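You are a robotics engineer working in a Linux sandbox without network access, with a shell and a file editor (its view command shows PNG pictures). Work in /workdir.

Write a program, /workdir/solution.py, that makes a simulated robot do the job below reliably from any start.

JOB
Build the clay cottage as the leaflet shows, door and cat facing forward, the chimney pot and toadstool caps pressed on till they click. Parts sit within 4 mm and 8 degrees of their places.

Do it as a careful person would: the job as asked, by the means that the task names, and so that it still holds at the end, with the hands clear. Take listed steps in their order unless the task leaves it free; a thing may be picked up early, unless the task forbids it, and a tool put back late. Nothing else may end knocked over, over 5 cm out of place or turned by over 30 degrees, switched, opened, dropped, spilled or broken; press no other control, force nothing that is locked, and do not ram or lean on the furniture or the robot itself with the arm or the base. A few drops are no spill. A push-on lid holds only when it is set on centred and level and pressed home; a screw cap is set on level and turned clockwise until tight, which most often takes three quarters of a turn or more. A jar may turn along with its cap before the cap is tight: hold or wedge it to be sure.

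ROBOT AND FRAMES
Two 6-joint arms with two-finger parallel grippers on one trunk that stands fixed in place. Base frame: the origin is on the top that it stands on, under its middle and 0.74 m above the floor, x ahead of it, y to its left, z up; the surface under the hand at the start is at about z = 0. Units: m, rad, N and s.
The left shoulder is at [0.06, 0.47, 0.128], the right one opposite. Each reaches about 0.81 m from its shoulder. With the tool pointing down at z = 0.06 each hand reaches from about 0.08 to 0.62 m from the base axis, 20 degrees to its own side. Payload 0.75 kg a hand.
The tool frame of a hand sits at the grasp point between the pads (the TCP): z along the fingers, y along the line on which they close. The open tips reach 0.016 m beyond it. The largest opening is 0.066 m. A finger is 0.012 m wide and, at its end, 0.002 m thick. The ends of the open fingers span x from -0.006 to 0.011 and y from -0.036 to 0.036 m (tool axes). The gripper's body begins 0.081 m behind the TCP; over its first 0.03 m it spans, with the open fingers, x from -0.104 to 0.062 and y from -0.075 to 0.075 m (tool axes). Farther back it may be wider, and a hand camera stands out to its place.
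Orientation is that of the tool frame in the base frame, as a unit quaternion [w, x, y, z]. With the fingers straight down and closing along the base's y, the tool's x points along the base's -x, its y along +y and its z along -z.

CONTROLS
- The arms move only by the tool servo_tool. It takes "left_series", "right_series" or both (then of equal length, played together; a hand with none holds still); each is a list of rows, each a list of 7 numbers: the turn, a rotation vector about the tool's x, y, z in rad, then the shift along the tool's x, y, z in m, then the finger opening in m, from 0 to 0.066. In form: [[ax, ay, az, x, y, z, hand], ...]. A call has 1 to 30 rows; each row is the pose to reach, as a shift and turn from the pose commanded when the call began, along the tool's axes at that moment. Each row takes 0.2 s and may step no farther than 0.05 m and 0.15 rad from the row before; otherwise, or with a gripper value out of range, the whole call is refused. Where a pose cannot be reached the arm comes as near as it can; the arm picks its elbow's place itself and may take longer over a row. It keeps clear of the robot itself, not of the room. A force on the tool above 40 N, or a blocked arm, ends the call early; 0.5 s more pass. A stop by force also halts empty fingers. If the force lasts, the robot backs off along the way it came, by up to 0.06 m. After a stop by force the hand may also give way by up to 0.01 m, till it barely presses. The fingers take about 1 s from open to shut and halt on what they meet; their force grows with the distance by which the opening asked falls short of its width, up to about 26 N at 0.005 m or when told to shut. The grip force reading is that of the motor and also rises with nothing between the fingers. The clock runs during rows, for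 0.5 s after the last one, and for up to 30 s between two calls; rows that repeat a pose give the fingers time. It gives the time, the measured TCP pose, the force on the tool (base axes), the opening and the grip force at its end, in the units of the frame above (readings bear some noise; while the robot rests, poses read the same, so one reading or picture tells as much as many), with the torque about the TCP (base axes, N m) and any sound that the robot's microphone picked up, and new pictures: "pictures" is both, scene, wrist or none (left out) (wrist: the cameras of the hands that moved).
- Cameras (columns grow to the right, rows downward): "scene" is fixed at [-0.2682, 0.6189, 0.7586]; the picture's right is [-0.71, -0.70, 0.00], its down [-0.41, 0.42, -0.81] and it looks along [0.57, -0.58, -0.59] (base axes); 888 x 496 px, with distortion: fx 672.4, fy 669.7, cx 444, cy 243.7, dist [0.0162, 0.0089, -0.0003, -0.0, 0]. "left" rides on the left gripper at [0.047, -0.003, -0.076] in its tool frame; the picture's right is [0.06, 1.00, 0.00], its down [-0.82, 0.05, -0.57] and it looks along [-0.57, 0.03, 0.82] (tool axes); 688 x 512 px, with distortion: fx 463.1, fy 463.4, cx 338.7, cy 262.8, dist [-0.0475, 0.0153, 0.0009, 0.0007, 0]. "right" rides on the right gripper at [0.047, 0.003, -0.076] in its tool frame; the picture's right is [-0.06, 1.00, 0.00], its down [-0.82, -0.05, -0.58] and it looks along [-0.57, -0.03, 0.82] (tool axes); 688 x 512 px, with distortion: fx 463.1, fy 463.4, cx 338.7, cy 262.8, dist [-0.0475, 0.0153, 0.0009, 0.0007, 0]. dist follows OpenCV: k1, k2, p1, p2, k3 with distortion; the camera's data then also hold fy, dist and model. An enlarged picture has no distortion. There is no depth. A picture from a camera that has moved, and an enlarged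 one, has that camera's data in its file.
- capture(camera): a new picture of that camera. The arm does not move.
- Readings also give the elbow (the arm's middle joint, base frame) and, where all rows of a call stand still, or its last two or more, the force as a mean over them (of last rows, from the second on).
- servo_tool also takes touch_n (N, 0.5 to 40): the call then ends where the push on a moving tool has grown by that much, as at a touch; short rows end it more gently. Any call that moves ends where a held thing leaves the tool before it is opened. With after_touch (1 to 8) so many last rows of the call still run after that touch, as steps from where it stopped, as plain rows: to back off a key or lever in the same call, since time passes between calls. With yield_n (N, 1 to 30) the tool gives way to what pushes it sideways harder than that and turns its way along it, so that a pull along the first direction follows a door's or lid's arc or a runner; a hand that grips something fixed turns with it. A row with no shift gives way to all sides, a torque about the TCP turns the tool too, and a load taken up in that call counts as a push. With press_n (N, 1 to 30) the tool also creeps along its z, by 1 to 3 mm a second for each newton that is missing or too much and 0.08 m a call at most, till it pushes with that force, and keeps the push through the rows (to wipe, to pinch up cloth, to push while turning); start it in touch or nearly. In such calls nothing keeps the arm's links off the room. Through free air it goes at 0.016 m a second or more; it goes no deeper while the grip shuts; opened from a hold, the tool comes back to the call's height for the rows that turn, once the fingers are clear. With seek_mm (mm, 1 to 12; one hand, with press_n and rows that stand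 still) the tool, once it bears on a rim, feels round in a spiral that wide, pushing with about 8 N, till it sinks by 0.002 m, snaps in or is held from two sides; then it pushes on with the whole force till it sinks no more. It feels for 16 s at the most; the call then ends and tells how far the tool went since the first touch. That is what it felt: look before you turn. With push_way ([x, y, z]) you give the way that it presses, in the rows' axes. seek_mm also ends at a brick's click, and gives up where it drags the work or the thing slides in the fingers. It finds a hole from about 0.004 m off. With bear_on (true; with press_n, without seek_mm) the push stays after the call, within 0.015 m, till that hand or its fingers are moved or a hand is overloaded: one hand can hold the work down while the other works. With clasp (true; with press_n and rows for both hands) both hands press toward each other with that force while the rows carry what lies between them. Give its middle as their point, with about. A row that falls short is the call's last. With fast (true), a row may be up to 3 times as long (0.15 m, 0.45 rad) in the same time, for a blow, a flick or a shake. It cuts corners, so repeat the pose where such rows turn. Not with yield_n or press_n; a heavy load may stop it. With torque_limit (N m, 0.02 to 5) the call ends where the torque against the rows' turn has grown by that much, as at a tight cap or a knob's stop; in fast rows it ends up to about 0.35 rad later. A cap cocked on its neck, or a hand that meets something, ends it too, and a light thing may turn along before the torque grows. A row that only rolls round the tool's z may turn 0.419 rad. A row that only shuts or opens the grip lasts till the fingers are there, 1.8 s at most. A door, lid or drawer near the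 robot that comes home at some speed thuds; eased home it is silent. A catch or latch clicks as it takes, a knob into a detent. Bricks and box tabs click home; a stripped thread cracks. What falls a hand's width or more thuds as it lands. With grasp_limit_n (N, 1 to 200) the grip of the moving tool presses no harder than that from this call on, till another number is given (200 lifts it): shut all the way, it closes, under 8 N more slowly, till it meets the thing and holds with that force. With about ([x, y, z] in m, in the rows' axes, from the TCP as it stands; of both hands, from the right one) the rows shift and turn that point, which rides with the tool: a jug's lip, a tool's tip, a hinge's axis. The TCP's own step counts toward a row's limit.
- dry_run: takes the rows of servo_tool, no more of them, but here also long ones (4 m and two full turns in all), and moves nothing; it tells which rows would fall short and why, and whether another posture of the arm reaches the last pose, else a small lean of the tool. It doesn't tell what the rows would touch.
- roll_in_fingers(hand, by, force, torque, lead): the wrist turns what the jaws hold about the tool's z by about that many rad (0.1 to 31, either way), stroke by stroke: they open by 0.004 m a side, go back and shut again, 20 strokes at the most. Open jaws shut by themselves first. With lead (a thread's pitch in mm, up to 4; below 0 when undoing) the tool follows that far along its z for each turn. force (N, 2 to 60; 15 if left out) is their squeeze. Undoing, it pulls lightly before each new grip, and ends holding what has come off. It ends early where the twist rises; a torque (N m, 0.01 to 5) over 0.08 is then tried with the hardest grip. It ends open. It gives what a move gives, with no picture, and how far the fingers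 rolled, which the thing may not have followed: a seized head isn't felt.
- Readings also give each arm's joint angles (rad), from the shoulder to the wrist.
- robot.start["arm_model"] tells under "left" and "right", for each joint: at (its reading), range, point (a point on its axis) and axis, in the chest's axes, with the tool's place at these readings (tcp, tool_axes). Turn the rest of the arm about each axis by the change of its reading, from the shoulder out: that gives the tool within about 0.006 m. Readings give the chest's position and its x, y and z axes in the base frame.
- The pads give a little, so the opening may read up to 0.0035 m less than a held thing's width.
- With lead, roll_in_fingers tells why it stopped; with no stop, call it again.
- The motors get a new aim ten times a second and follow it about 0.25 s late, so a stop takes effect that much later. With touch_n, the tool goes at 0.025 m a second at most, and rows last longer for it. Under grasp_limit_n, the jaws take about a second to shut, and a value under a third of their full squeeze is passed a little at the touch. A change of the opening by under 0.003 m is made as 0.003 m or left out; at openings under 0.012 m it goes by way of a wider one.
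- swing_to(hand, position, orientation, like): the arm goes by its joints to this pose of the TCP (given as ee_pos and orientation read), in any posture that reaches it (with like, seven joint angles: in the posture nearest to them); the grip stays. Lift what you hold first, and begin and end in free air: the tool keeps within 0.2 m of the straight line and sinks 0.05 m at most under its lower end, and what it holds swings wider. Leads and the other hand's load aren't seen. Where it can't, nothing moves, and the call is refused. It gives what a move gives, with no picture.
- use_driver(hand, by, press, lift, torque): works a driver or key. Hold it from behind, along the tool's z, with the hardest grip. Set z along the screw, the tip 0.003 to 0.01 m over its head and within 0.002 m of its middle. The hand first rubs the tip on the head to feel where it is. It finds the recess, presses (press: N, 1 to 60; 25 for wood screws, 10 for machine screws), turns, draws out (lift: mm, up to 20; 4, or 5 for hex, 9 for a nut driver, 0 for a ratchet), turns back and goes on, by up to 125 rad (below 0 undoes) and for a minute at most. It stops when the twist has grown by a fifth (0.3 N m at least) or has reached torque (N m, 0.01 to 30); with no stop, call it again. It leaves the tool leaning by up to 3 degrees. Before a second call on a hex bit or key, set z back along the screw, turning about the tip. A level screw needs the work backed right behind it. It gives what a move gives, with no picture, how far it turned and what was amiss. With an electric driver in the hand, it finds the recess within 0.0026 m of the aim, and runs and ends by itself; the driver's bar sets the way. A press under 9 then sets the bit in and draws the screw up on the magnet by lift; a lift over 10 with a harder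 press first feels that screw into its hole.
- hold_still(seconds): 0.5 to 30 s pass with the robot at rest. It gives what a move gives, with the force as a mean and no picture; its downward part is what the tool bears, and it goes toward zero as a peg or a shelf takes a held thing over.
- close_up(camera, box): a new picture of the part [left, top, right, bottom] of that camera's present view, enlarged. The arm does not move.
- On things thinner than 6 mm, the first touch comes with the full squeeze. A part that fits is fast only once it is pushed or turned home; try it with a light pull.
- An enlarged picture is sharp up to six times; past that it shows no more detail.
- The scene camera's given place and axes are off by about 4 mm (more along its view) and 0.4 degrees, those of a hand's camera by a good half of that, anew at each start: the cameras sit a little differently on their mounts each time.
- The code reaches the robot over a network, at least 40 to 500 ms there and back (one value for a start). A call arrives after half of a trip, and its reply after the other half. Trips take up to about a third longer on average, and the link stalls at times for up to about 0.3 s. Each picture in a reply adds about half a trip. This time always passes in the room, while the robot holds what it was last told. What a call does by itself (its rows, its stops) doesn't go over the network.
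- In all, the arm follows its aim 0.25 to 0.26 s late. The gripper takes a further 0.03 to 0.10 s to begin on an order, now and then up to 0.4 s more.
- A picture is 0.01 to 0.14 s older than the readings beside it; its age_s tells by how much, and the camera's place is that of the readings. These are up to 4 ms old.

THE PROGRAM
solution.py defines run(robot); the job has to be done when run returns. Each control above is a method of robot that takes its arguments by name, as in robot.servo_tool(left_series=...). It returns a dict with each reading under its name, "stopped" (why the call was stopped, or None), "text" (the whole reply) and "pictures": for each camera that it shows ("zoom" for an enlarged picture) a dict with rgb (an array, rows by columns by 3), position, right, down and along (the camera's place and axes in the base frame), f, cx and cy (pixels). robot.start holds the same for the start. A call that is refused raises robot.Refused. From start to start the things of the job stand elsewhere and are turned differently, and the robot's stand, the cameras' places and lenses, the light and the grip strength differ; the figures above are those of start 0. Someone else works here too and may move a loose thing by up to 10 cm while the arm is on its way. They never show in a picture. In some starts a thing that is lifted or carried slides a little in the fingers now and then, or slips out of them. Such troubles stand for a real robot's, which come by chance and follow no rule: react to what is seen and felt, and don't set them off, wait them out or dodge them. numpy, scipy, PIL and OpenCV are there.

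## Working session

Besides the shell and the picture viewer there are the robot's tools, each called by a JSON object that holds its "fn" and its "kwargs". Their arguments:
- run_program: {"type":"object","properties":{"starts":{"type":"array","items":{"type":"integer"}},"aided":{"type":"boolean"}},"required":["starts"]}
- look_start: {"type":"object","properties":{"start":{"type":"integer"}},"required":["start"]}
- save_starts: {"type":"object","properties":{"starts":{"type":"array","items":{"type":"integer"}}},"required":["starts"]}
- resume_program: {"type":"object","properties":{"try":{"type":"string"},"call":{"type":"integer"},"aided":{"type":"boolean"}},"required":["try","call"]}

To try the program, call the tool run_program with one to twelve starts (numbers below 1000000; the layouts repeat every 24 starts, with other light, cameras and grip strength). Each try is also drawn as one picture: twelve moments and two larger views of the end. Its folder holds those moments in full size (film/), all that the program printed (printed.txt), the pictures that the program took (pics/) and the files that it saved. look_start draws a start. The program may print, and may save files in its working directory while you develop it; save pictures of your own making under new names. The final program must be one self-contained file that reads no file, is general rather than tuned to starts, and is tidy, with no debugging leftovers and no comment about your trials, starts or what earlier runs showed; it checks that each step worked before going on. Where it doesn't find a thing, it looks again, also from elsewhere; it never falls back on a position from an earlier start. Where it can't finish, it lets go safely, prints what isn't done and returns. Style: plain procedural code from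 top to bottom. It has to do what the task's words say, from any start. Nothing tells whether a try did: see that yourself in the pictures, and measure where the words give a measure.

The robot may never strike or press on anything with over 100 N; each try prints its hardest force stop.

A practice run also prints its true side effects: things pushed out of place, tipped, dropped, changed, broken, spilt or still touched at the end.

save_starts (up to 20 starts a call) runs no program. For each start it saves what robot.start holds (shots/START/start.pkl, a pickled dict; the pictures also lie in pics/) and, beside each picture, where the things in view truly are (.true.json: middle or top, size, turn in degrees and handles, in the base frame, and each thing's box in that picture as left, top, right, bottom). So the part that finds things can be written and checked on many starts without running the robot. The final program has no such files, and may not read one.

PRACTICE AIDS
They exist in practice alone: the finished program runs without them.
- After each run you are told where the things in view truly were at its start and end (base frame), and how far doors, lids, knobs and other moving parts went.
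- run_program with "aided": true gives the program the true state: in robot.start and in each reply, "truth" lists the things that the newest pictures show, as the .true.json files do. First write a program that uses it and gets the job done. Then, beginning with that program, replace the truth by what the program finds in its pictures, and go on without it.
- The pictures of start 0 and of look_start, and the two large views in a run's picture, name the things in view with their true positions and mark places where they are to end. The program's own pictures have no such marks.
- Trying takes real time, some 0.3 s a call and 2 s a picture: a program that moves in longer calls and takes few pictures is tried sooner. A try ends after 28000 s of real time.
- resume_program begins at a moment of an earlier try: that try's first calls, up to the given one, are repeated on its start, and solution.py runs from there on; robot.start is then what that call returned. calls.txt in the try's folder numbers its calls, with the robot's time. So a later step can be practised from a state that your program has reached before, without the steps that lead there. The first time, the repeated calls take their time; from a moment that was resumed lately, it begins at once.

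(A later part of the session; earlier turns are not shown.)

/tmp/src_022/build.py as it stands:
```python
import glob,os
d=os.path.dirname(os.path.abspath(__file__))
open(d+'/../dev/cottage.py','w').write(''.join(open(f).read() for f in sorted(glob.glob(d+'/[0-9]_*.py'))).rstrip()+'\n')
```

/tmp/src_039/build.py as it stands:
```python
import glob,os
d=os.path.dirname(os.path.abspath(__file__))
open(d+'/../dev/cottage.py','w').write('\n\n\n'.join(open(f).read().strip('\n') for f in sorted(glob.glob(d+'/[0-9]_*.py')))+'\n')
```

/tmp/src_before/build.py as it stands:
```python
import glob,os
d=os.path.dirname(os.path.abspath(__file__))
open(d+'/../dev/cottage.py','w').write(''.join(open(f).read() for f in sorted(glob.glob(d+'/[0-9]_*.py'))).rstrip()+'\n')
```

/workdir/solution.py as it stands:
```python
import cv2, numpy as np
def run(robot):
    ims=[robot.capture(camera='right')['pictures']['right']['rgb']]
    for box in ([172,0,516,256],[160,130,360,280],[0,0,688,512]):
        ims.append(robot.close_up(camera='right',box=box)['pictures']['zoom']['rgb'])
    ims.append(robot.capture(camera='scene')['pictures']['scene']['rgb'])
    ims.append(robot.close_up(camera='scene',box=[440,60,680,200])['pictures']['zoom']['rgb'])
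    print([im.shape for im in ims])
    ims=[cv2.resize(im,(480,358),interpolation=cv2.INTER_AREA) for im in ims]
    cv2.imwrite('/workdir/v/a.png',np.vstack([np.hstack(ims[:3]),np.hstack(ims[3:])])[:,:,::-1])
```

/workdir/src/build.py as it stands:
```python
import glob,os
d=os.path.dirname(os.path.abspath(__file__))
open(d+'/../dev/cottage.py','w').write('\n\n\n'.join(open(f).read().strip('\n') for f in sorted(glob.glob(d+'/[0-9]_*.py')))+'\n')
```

```bash
cd /workdir; ls src dev; wc -l src/*; python3 src/build.py; cp dev/stub.py solution.py; cat dev/stub.py
```

```text
dev:
__pycache__
brief.sh
cal.py
cottage.py
cottage_032.py
cottage_039.py
devrun.py
dropdata.py
drops.py
dry.py
ed.py
fall.py
fall_algo.py
fingerfit.py
glare.py
glare2.py
keep.py
kin.py
lag.py
lag2.py
lawnfit.py
loc.py
obs.py
part.py
refind.py
refuse.py
s.py
scan.py
self.pkl
self2.pkl
shape.py
side.py
story.sh
stub.py
stub_drops.py
stub_survey.py
surv.py
tools.py
trk.py
unused.py
vis.py
way.py
why.py

src:
1_geometry.py
2_shapes.py
3_vision.py
4_arms.py
5_world.py
6_plans.py
7_handling.py
8_job.py
build.py
   144 src/1_geometry.py
   183 src/2_shapes.py
   203 src/3_vision.py
   136 src/4_arms.py
   504 src/5_world.py
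   260 src/6_plans.py
   447 src/7_handling.py
   154 src/8_job.py
     3 src/build.py
  2034 total
import sys; sys.path.insert(0,'/workdir/dev')
import devrun
def run(robot): devrun.go(robot)
```

{"fn": "run_program", "kwargs": {"starts": [90,117,75,235,253,255,212,267,248,229,237,220]}}

```text
start 90: the simulator could not run this start; take another

start 117: the simulator could not run this start; take another

start 75: the simulator could not run this start; take another

start 235: the simulator could not run this start; take another

start 253: the simulator could not run this start; take another

start 255: the simulator could not run this start; take another

start 212: the simulator could not run this start; take another

start 267: the simulator could not run this start; take another

start 248: the simulator could not run this start; take another

start 229: the simulator could not run this start; take another

start 237: the simulator could not run this start; take another

start 220: the simulator could not run this start; take another
```

```bash
cd /workdir; ls -lt runs | head -20; ls runs/047_start90 2>/dev/null; tail -5 runs/047_start90/log.txt; cat runs/047_start90/printed.txt; df -h /workdir /tmp; free -m; uptime; ps aux --sort=-%cpu | head
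```

```text
total 620
drwxr-xr-x 6 agent agent 4096 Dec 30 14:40 051_start90
drwxr-xr-x 6 agent agent 4096 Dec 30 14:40 051_start248
drwxr-xr-x 6 agent agent 4096 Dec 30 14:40 051_start220
drwxr-xr-x 6 agent agent 4096 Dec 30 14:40 051_start229
drwxr-xr-x 6 agent agent 4096 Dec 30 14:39 051_start212
drwxr-xr-x 6 agent agent 4096 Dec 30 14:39 051_start267
drwxr-xr-x 6 agent agent 4096 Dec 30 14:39 051_start235
drwxr-xr-x 6 agent agent 4096 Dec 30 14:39 051_start253
drwxr-xr-x 6 agent agent 4096 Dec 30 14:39 051_start75
drwxr-xr-x 6 agent agent 4096 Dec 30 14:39 051_start237
drwxr-xr-x 6 agent agent 4096 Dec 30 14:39 051_start117
drwxr-xr-x 6 agent agent 4096 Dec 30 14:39 051_start255
drwxr-xr-x 4 agent agent 4096 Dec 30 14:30 046_start90
drwxr-xr-x 6 agent agent 4096 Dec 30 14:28 045_start90
drwxr-xr-x 3 agent agent 4096 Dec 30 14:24 044_start117
drwxr-xr-x 3 agent agent 4096 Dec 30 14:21 043_start117
drwxr-xr-x 3 agent agent 4096 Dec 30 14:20 042_start117
drwxr-xr-x 3 agent agent 4096 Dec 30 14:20 041_start117
drwxr-xr-x 3 agent agent 4096 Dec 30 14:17 040_start117
Filesystem      Size  Used Avail Use% Mounted on
/dev/vda        252G   27G   55G  34% /
/dev/vda        252G   27G   55G  34% /
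               total        used        free      shared  buff/cache   available
Mem:            3984         383        3022          13         834        3600
Swap:              0           0           0
 15:16:08 up 19:46,  0 users,  load average: 2.89, 17.85, 20.41
USER       PID %CPU %MEM    VSZ   RSS TTY      STAT START   TIME COMMAND
root         1  0.5  0.3  67304 14404 ?        S<Ll Dec29   7:06 /process_api --firecracker-init --addr 0.0.0.0:2024 --max-ws-buffer-size 32768 --block-local-connections --log-vsock-port 5002 --control-vsock-port 5001 --listen-vsock-port 2024 --tcp-readiness-only --auth-required
root        51  0.4  0.0      0     0 ?        S    Dec29   5:21 [kswapd0]
root     15162  0.3  0.0      0     0 ?        I    15:12   0:00 [kdamond.0]
root     13672  0.0  0.0      0     0 ?        I    14:16   0:02 [kworker/1:0-cgroup_pidlist_destroy]
root     14933  0.0  0.0      0     0 ?        I    15:08   0:00 [kworker/0:2-virtio_vsock]
root     14932  0.0  0.0      0     0 ?        I    15:08   0:00 [kworker/1:2-mm_percpu_wq]
root       357  0.0  0.0      0     0 ?        I<   Dec29   0:34 [kworker/1:1H-kblockd]
root      7723  0.0  0.0      0     0 ?        I    15:13   0:00 [kworker/1:1-virtio_vsock]tail: cannot open 'runs/047_start90/log.txt' for reading: No such file or directory
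cat: runs/047_start90/printed.txt: No such file or directory
```

```bash
cd /workdir; for d in runs/051_*; do echo "== $d"; ls $d | tr '\n' ' '; echo; ls -l --time-style=full-iso $d/log.txt | awk '{print $7}'; wc -l $d/log.txt; tail -2 $d/log.txt | cut -c1-200; done; dmesg 2>/dev/null | tail
```

```text
== runs/051_start117
log.txt ov pics printed.txt solution.py st 
15:14:30.758755775
18 runs/051_start117/log.txt
 plan light left cost 2.5 grip 0.0 to None [145.  45.   0.] cpu 18.5
  pick light #30 t=36
== runs/051_start212
log.txt ov pics printed.txt solution.py st 
15:13:55.827303963
18 runs/051_start212/log.txt
 plan light right cost 6.5 grip 0.0 to lawn [-25.  15.   5.] cpu 2.4
  pick light #30 t=47
== runs/051_start220
log.txt ov pics printed.txt solution.py st 
15:13:24.922842122
16 runs/051_start220/log.txt
survey [('lawn', [311.0, -131.0], -74), ('rack', [219.0, 138.0], -1), ('stand', [219.0, -343.0], -1), ('roof', [478.0, 217.0], 150), ('leaflet', [539.0, -100.0], -5), ('cap', [264.0, -459.0], 4), ('ca
BRING ['light'] #30
== runs/051_start229
log.txt ov pics printed.txt solution.py st 
14:40:32.477119322
14 runs/051_start229/log.txt
   snap #27 right
   snap #29 right
== runs/051_start235
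log.txt ov pics printed.txt solution.py st 
15:14:27.031820812
18 runs/051_start235/log.txt
 plan light right cost 9.6 grip 10.0 to lawn [-25.  15.   5.] cpu 1.6
  pick light #30 t=37
== runs/051_start237
log.txt ov pics printed.txt solution.py st 
14:40:20.861118767
14 runs/051_start237/log.txt
   snap #27 right
   snap #29 right
== runs/051_start248
log.txt ov pics printed.txt solution.py st 
14:40:36.553119517
14 runs/051_start248/log.txt
   snap #27 right
   snap #29 right
== runs/051_start253
log.txt ov pics printed.txt solution.py st 
14:40:26.453119034
14 runs/051_start253/log.txt
   snap #27 right
   snap #29 right
== runs/051_start255
log.txt ov pics printed.txt solution.py st 
14:40:18.553118656
14 runs/051_start255/log.txt
   snap #27 right
   snap #29 right
== runs/051_start267
log.txt ov pics printed.txt solution.py st 
15:14:31.712301436
18 runs/051_start267/log.txt
 plan light left cost 2.5 grip 0.0 to None [145. -30.   0.] cpu 23.8
  pick light #30 t=38
== runs/051_start75
log.txt ov pics printed.txt solution.py st 
15:14:32.937430932
18 runs/051_start75/log.txt
 plan light left cost 2.5 grip 0.0 to None [145. -30.   0.] cpu 24.1
  pick light #30 t=40
== runs/051_start90
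log.txt ov pics printed.txt solution.py st 
14:40:36.369119508
14 runs/051_start90/log.txt
   snap #27 right
   snap #29 right
```

```bash
cd /workdir; cat runs/051_start117/log.txt | cut -c1-250; for d in runs/038_start77 runs/038_start78 runs/038_start83 runs/051_start117; do echo $d; ls -l --time-style=full-iso $d/pics | awk '{print $7,$9}' | sed -n '2p;20p;30p;34p;36p;38p;40p;44p;50p'; ls -l --time-style=full-iso -tr $d/st | head -4 | awk '{print $7,$9}'; done; cat dev/devrun.py
```

```text
   snap #2 left
   snap #4 left
   snap #6 left
   snap #8 left
   snap #10 left
   snap #13 right
   snap #15 right
   snap #17 right
   snap #19 right
   snap #21 right
   snap #23 right
   snap #25 right
   snap #27 right
   snap #29 right
survey [('lawn', [187.0, -145.0], 104), ('rack', [264.0, 89.0], 0), ('stand', [269.0, -392.0], 0), ('roof', [537.0, 142.0], 179), ('leaflet', [603.0, -228.0], -3), ('cap', [371.0, -173.0], -6), ('cap', [235.0, -525.0], 2), ('cat', [165.0, -395.0], 67
BRING ['light'] #30
 plan light left cost 2.5 grip 0.0 to None [145.  45.   0.] cpu 18.5
  pick light #30 t=36
runs/038_start77
00:00:00.000000000 000_left.json
00:00:00.000000000 018_right.json
00:00:00.000000000 030_right.json
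00:00:00.000000000 035_right.json
00:00:00.000000000 040_left.json
00:00:00.000000000 050_left.json
00:00:00.000000000 055_left.json
00:00:00.000000000 069_left.json
00:00:00.000000000 085_right.json
 
13:06:38.969857506 30.pkl
13:09:09.699120690 55.pkl
13:10:18.177543410 82.pkl
runs/038_start78
00:00:00.000000000 000_left.json
00:00:00.000000000 018_right.json
00:00:00.000000000 030_right.json
00:00:00.000000000 035_right.json
00:00:00.000000000 040_right.json
00:00:00.000000000 050_right.json
00:00:00.000000000 053_right.json
00:00:00.000000000 072_right.json
00:00:00.000000000 089_right.json
 
13:06:38.242806433 30.pkl
13:08:09.033905302 57.pkl
13:09:23.079086017 88.pkl
runs/038_start83
00:00:00.000000000 000_left.json
00:00:00.000000000 018_right.json
00:00:00.000000000 030_right.json
00:00:00.000000000 035_right.json
00:00:00.000000000 040_left.json
00:00:00.000000000 043_left.json
00:00:00.000000000 046_left.json
00:00:00.000000000 051_left.json
00:00:00.000000000 068_left.json
 
13:05:14.715371367 30.pkl
13:07:23.683924515 33.pkl
13:09:33.633616695 66.pkl
runs/051_start117
00:00:00.000000000 000_left.json
00:00:00.000000000 018_right.json
00:00:00.000000000 030_right.json
00:00:00.000000000 034_right.json
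 
15:13:15.366103362 30.pkl
import os; os.environ['OMP_NUM_THREADS']=os.environ['OPENBLAS_NUM_THREADS']='1'
import sys; sys.path.insert(0,'/workdir/dev')
from tools import *
cv2.setNumThreads(1)
def go(robot,state=None,hook=None):
    R=Log(robot); B=[]; survey0=C.survey
    def sv(b):
        B.append(b)
        if state:
            old=resume(robot,state); b.arms,b.things=old.arms,old.things; R.base=old.robot.base; note(b,robot.start)
        C.survey=survey0; instrument(b)
        if hook: hook(b)
        if not state: C.survey(b)
    C.survey=sv
    if state: na=C.new_arm; C.new_arm=lambda side,start: Record(side=side,offsets=np.zeros(6))
    try: C.run(R)
    finally:
        flush(B[0]); pickle.dump(R.calls,open('calls.pkl','wb')); print('calls',len(R.calls),'clock',R.last['clock'])
```

```bash
cd /workdir; cat src/3_vision.py; diff /tmp/src_039/3_vision.py src/3_vision.py; diff /tmp/src_039/5_world.py src/5_world.py; diff /tmp/src_039/7_handling.py src/7_handling.py
```

```text
# ---------------------------------------------------------------- fitting shapes to a picture

# For each colour, against that of the table: the middle and the spread of log(red / green) and of
# log(blue / green), and the range of log(brightness).
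COLOURS = {
    "green": (-0.68, -0.55, 0.25, 0.25, -1.9, 0.6), "red": (1.05, 0.25, 0.42, 0.2, -2.0, 0.3),
    "orange": (0.68, -0.8, 0.2, 0.32, -1.5, 0.2), "brown": (0.3, -0.15, 0.14, 0.16, -1.9, -0.55),
    "wood": (0.22, -0.24, 0.08, 0.13, -0.9, 0.25), "cream": (0.0, -0.06, 0.05, 0.06, -0.7, 0.6),
    "white": (-0.01, 0.15, 0.06, 0.055, -0.45, 1.0), "slate": (-0.15, 0.17, 0.09, 0.1, -1.2, 0.05),
    "blue": (-0.65, 0.9, 0.35, 0.35, -2.0, 0.0), "yellow": (0.08, -0.35, 0.08, 0.18, -0.2, 0.6),
    "black": (0.0, 0.17, 0.3, 0.3, -4.0, -0.75), "steel": (-0.02, 0.18, 0.07, 0.09, -0.9, 1.2),
}


def tone(view, rgb):
    """Redness, blueness and brightness against the table's, and how nearly one channel and all three are overexposed."""
    level = np.log((rgb + 6) / (view.table + 6))
    glare = [np.clip((channel - 232) / 18, 0, 1) for channel in (rgb.max(-1), rgb.min(-1))]
    return np.stack([level[..., 0] - level[..., 1], level[..., 2] - level[..., 1], level[..., 1], *glare], -1)


def likeness(tones, colour, shade=0.0):
    red, blue, red_spread, blue_spread, dark, bright = COLOURS[colour]
    off = ((tones[..., 0] - red) / red_spread) ** 2 + ((tones[..., 1] - blue) / blue_spread) ** 2
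    off = off / (1 + 3 * tones[..., 4 if colour == "white" else 3] + 2 * shade)
    off = off + ((np.clip(tones[..., 2], dark - shade, bright) - tones[..., 2]) / 0.15) ** 2
    return 1 / (1 + (off / 3) ** 2)


def table_colour(rgb, guess):
    """The colour near the guess that fills much of the picture, or the guess if there is none."""
    pixels, colour = cv2.blur(rgb, (5, 5))[::6, ::6].reshape(-1, 3), guess
    for width in (0.12, 0.08, 0.05):
        off = abs(tone(Record(table=colour), pixels))
        alike = (off[:, 0] < width) & (off[:, 1] < width) & (off[:, 2] < 0.5)
        if alike.mean() < 0.08:
            return guess
        colour = np.median(pixels[alike], 0)
    return colour


def project(view, points):
    return points[..., :2] / np.maximum(points[..., 2:], 1e-3) * view.focal + view.centre


def sample(image, pixels, border=cv2.BORDER_REPLICATE):
    places = pixels.reshape(-1, pixels.shape[-2], 2).astype(np.float32)
    return cv2.remap(image, places, None, cv2.INTER_LINEAR, borderMode=border).reshape(pixels.shape[:-1] + image.shape[2:])


def hidden(eye, points, body, grow=0.0):
    """Which of the points a solid hides from the eye."""
    rays = points - eye
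    nearest = np.clip(rays @ (body.centre - eye) / np.sum(rays * rays, 1), 0, 1)
    near = np.flatnonzero(norm(eye + nearest[:, None] * rays - body.centre, axis=1) < body.radius + 2 * abs(grow))
    result = np.zeros(len(points), bool)
    if len(near):
        rate = rays[near] @ body.planes[:, :3].T
        rate[abs(rate) < 1e-12] = 1e-12
        crossing = -(body.planes[:, :3] @ eye + body.planes[:, 3] - grow) / rate
        result[near] = np.where(rate < 0, crossing, 0).max(1) < np.where(rate > 0, crossing, 1).min(1).clip(None, 1)
    return result


def outline(view, seen, solids, others, spacing, whole=False):
    """Points on the edges of a shape that show in the picture, with their outward normals there.

    Seen is the shape's pose in the camera's frame; others are such poses, with solids, of what may hide it.
    """
    eye, rows = inv(seen)[:3, 3], [np.zeros((0, 7))]
    for k, body in enumerate(solids):
        facing = body.sides[..., :3] @ eye + body.sides[..., 3] > 0
        corners, rim = apply(seen, body.points), facing[0] != facing[1]
        shown = (rim | (facing[0] & body.sharp)) & (corners[body.ends, 2] > 0.01).all(1)
        if not shown.any():
            continue
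        pixels, (a, b) = project(view, corners), body.ends[shown].T
        lengths = np.minimum(norm(pixels[b] - pixels[a], axis=1), 4000)
        pitch = spacing / 2.5 if body.colour.startswith("hole in ") else spacing
        marks = np.arange(pitch / 2, lengths.sum(), pitch)
        edge = np.searchsorted(np.cumsum(lengths), marks).clip(0, len(lengths) - 1)
        part, a, b = 1 - (np.cumsum(lengths)[edge] - marks) / lengths[edge], a[edge], b[edge]
        part = part * corners[a, 2] / (part * corners[a, 2] + (1 - part) * corners[b, 2])
        normals = unit(pixels[b] - pixels[a])[:, ::-1] * [1, -1]
        normals *= np.sign(np.sum(normals * (pixels[a] - project(view, apply(seen, body.centre))), 1) + 1e-9)[:, None]
        rows.append(np.c_[body.points[a] + part[:, None] * (body.points[b] - body.points[a]), normals,
                          np.full(len(a), k), rim[shown][edge]])
    rows = np.vstack(rows)
    total = len(rows)
    if total and not whole:
        rows = rows[sample(view.free, project(view, apply(seen, rows[:, :3])), cv2.BORDER_CONSTANT) > 0.99]
    points, normals, owner = rows[:, :3], rows[:, 3:5], rows[:, 5].astype(int)
    colours = np.array([body.colour for body in solids])[owner]
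    shown, inner = np.ones(len(rows), bool), rows[:, 6] == 0
    outward = np.c_[normals, np.zeros(len(rows))] @ seen[:3, :3] * apply(seen, points)[:, 2:] / view.focal
    beyond = eye + 3 * (points + 2.5 * outward - eye)
    for k, body in enumerate(solids):
        if not body.flat and len(solids) > 1:
            shown &= (owner == k) | ~hidden(eye, points, body, -1e-5)
            if (colours == body.colour).any():
                inner |= (owner != k) & (colours == body.colour) & hidden(eye, beyond, body)
    for pose, bodies in others:
        nearer = apply(inv(pose) @ seen, points + unit(eye - points) * 0.003)
        for body in bodies:
            if not body.flat:
                shown &= ~hidden(inv(pose)[:3, 3], nearer, body, 0.001)
    return Record(points=points[shown], normals=normals[shown], outward=outward[shown], colours=colours[shown],
                  inner=inner[shown], share=shown.sum() / max(total, 1))


def profiles(view, seen, line, reach):
    """How well each spot across each point of an outline suits as that edge, and the light there."""
    pixels = project(view, apply(seen, line.points))
    across = pixels[:, None] + np.arange(-reach - 3, reach + 4)[:, None] * line.normals[:, None]
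    along = line.normals[:, None, ::-1] * [1, -1]
    rgb = np.maximum(sum(sample(view.rgb, across + side * along) for side in (-1.3, 0, 1.3)) / 3, 0)
    tones = tone(view, rgb)
    inside, outside = (tones[:, :-6] + tones[:, 1:-5]) / 2, (tones[:, 6:] + tones[:, 5:-1]) / 2
    step = tones[:, 4:-2] - tones[:, 2:-4]
    contrast, fit = np.sqrt(step[..., :3] ** 2 @ [1.5, 1.5, 1]), np.zeros(step.shape[:2])
    for colour in set(line.colours):
        k = line.colours == colour
        if colour.startswith("hole in "):
            darker = np.clip(step[k, :, 2] * 10, 0, 1) * np.clip((outside[k, :, 2] - inside[k, :, 2]) * 6, 0, 1)
            fit[k] = likeness(outside[k], colour.split()[-1]) * darker
        else:
            apart = np.where(line.inner[k, None], 0.6, 1 - 0.7 * likeness(outside[k], colour))
            fit[k] = (0.1 + 0.9 * likeness(inside[k], colour, view.shade)) * apart
    suits = contrast / (contrast + 0.15) * fit * (sample(view.free, across[:, 3:-3], cv2.BORDER_CONSTANT) > 0.99)
    return pixels, suits, (rgb / 255) ** 2.2


def edges(view, seen, line, reach):
    """The picture's best edge near each point of an outline, to a fraction of a pixel, and how well it suits."""
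    pixels, suits, light = profiles(view, seen, line, reach)
    rows = np.arange(len(pixels))[:, None]
    best = (suits * np.exp(-0.5 * (np.arange(-reach, reach + 1) / reach) ** 2)).argmax(1)[:, None]
    window = light[rows, best + np.arange(7)]
    window = window / (window.mean(1, keepdims=True) + 0.005)
    slope = np.sum(np.diff(window, axis=1) * (window[:, 4:6].mean(1) - window[:, 1:3].mean(1))[:, None], 2)
    slope = np.maximum(slope - 0.25 * slope[:, 1:5].max(1, keepdims=True), 0) * [0.3, 1, 1, 1, 1, 0.3] + 1e-9
    offset = best[:, 0] - reach + slope @ np.arange(-2.5, 3) / slope.sum(1)
    return pixels + line.normals * offset[:, None], suits[rows, best][:, 0]


def slopes(view, seen, line):
    """How far each point of an outline moves outward in the picture for a twist of the shape."""
    points = apply(seen, line.points)
    depth = -np.sum(line.normals * points[:, :2], 1) / points[:, 2]
    gradient = (np.c_[line.normals, depth] * view.focal / points[:, 2:]) @ seen[:3, :3]
    return np.c_[gradient, np.cross(line.points, gradient)]


def rough_fit(view, seen, line, cov):
    """The pose within the covariance that lays the outline on the most edges, by a narrowing random search."""
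    random, root = np.random.default_rng(0), np.linalg.cholesky(cov)
    effect = slopes(view, seen, line) @ root
    reach = int(np.clip(3 * np.percentile(norm(effect, axis=1), 80), 4, 45))
    suits = profiles(view, seen, line, reach)[1].astype(np.float32)
    trials = np.vstack([np.zeros(6), random.normal(size=(1500, 6))])
    for blur in np.geomspace(max(reach / 7, 1), 1, 4):
        soft = cv2.GaussianBlur(cv2.dilate(suits, np.ones((1, 2 * int(blur / 2) + 1))), (0, 1), blur)
        soft = np.pad(soft - soft.mean(1, keepdims=True), ((0, 0), (1, 1)))
        columns = np.clip(np.rint(trials @ effect.T) + reach + 1, 0, 2 * reach + 2).astype(int)
        worth = soft[np.arange(len(effect)), columns].mean(1) - 0.002 * np.sum(trials * trials, 1)
        best = trials[np.argsort(-worth)[:40]]
        scatter = inv(np.linalg.cholesky(4 * np.eye(6) + effect.T @ effect / len(effect) / (blur / 2) ** 2))
        trials = np.vstack([best, np.repeat(best, 20, 0) + random.normal(size=(800, 6)) @ scatter])
    return seen @ twist(root @ best[0])


def track(view, guess, solids, cov, others=(), spacing=4.0):
    """Fits a shape to the picture from a guess of its pose in the camera's frame; None if too little shows."""
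    line = outline(view, guess, solids, others, spacing * 1.5)
    if len(line.points) < 8:
        return None
    seen, prior = rough_fit(view, guess, line, cov), inv(cov)
    for reach in (5, 3, 2):
        line = outline(view, seen, solids, others, spacing)
        if len(line.points) < 12:
            return None
        found, suits = edges(view, seen, line, reach)
        for _ in range(4):
            misses = np.sum((found - project(view, apply(seen, line.points))) * line.normals, 1)
            effect, weights = slopes(view, seen, line), 0.3 * spacing * suits / (1 + (misses / (0.3 * reach)) ** 2)
            info, away = effect.T @ (effect * weights[:, None]), untwist(inv(guess) @ seen)
            pull = effect.T @ (weights * misses)
            step = np.linalg.solve(info + prior, pull - prior @ away)
            seen = seen @ twist(step)
    return Record(seen=seen, info=info, pull=pull - info @ step, cov=inv(info + prior), share=line.share, count=len(misses),
                  score=float(np.mean(suits * (abs(misses) < 1.2))))


def colour_match(view, seen, solids):
    """How well the solids of a shape show their own colours in the picture; a small one counts as much as a large one."""
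    eye, matches = inv(seen)[:3, 3], []
    for body in solids:
        points = body.centre + 0.6 * (body.points - body.centre)
        for other in solids:
            points = points if other is body or other.flat else points[~hidden(eye, points, other)]
        if len(points) > 3 and body.colour in COLOURS:
            matches.append(likeness(tone(view, sample(view.rgb, project(view, apply(seen, points)))), body.colour, 0.4).mean())
    return np.mean(matches) if matches else 0.0
16c16
<     """Redness, blueness and brightness against the table's, and how near the colour is to being overexposed."""
---
>     """Redness, blueness and brightness against the table's, and how nearly one channel and all three are overexposed."""
18,19c18,19
<     glare = np.clip((rgb.max(-1) - 232) / 18, 0, 1)
<     return np.stack([level[..., 0] - level[..., 1], level[..., 2] - level[..., 1], level[..., 1], glare], -1)
---
>     glare = [np.clip((channel - 232) / 18, 0, 1) for channel in (rgb.max(-1), rgb.min(-1))]
>     return np.stack([level[..., 0] - level[..., 1], level[..., 2] - level[..., 1], level[..., 1], *glare], -1)
25c25,26
<     off = off / (1 + 3 * tones[..., 3] + 2 * shade) + ((np.clip(tones[..., 2], dark - shade, bright) - tones[..., 2]) / 0.15) ** 2
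---
>     off = off / (1 + 3 * tones[..., 4 if colour == "white" else 3] + 2 * shade)
>     off = off + ((np.clip(tones[..., 2], dark - shade, bright) - tones[..., 2]) / 0.15) ** 2
119c120
<     contrast, fit = np.sqrt(step ** 2 @ [1.5, 1.5, 1, 0]), np.zeros(step.shape[:2])
---
>     contrast, fit = np.sqrt(step[..., :3] ** 2 @ [1.5, 1.5, 1]), np.zeros(step.shape[:2])
121a122
> SQUEEZE = {"light": 18}  # N; its thin plastic does not bear a full grip
262c263
<     set_fingers(bench, arm, 0)
---
>     set_fingers(bench, arm, 0, grasp_limit_n=SQUEEZE.get(part.name, 200))
```

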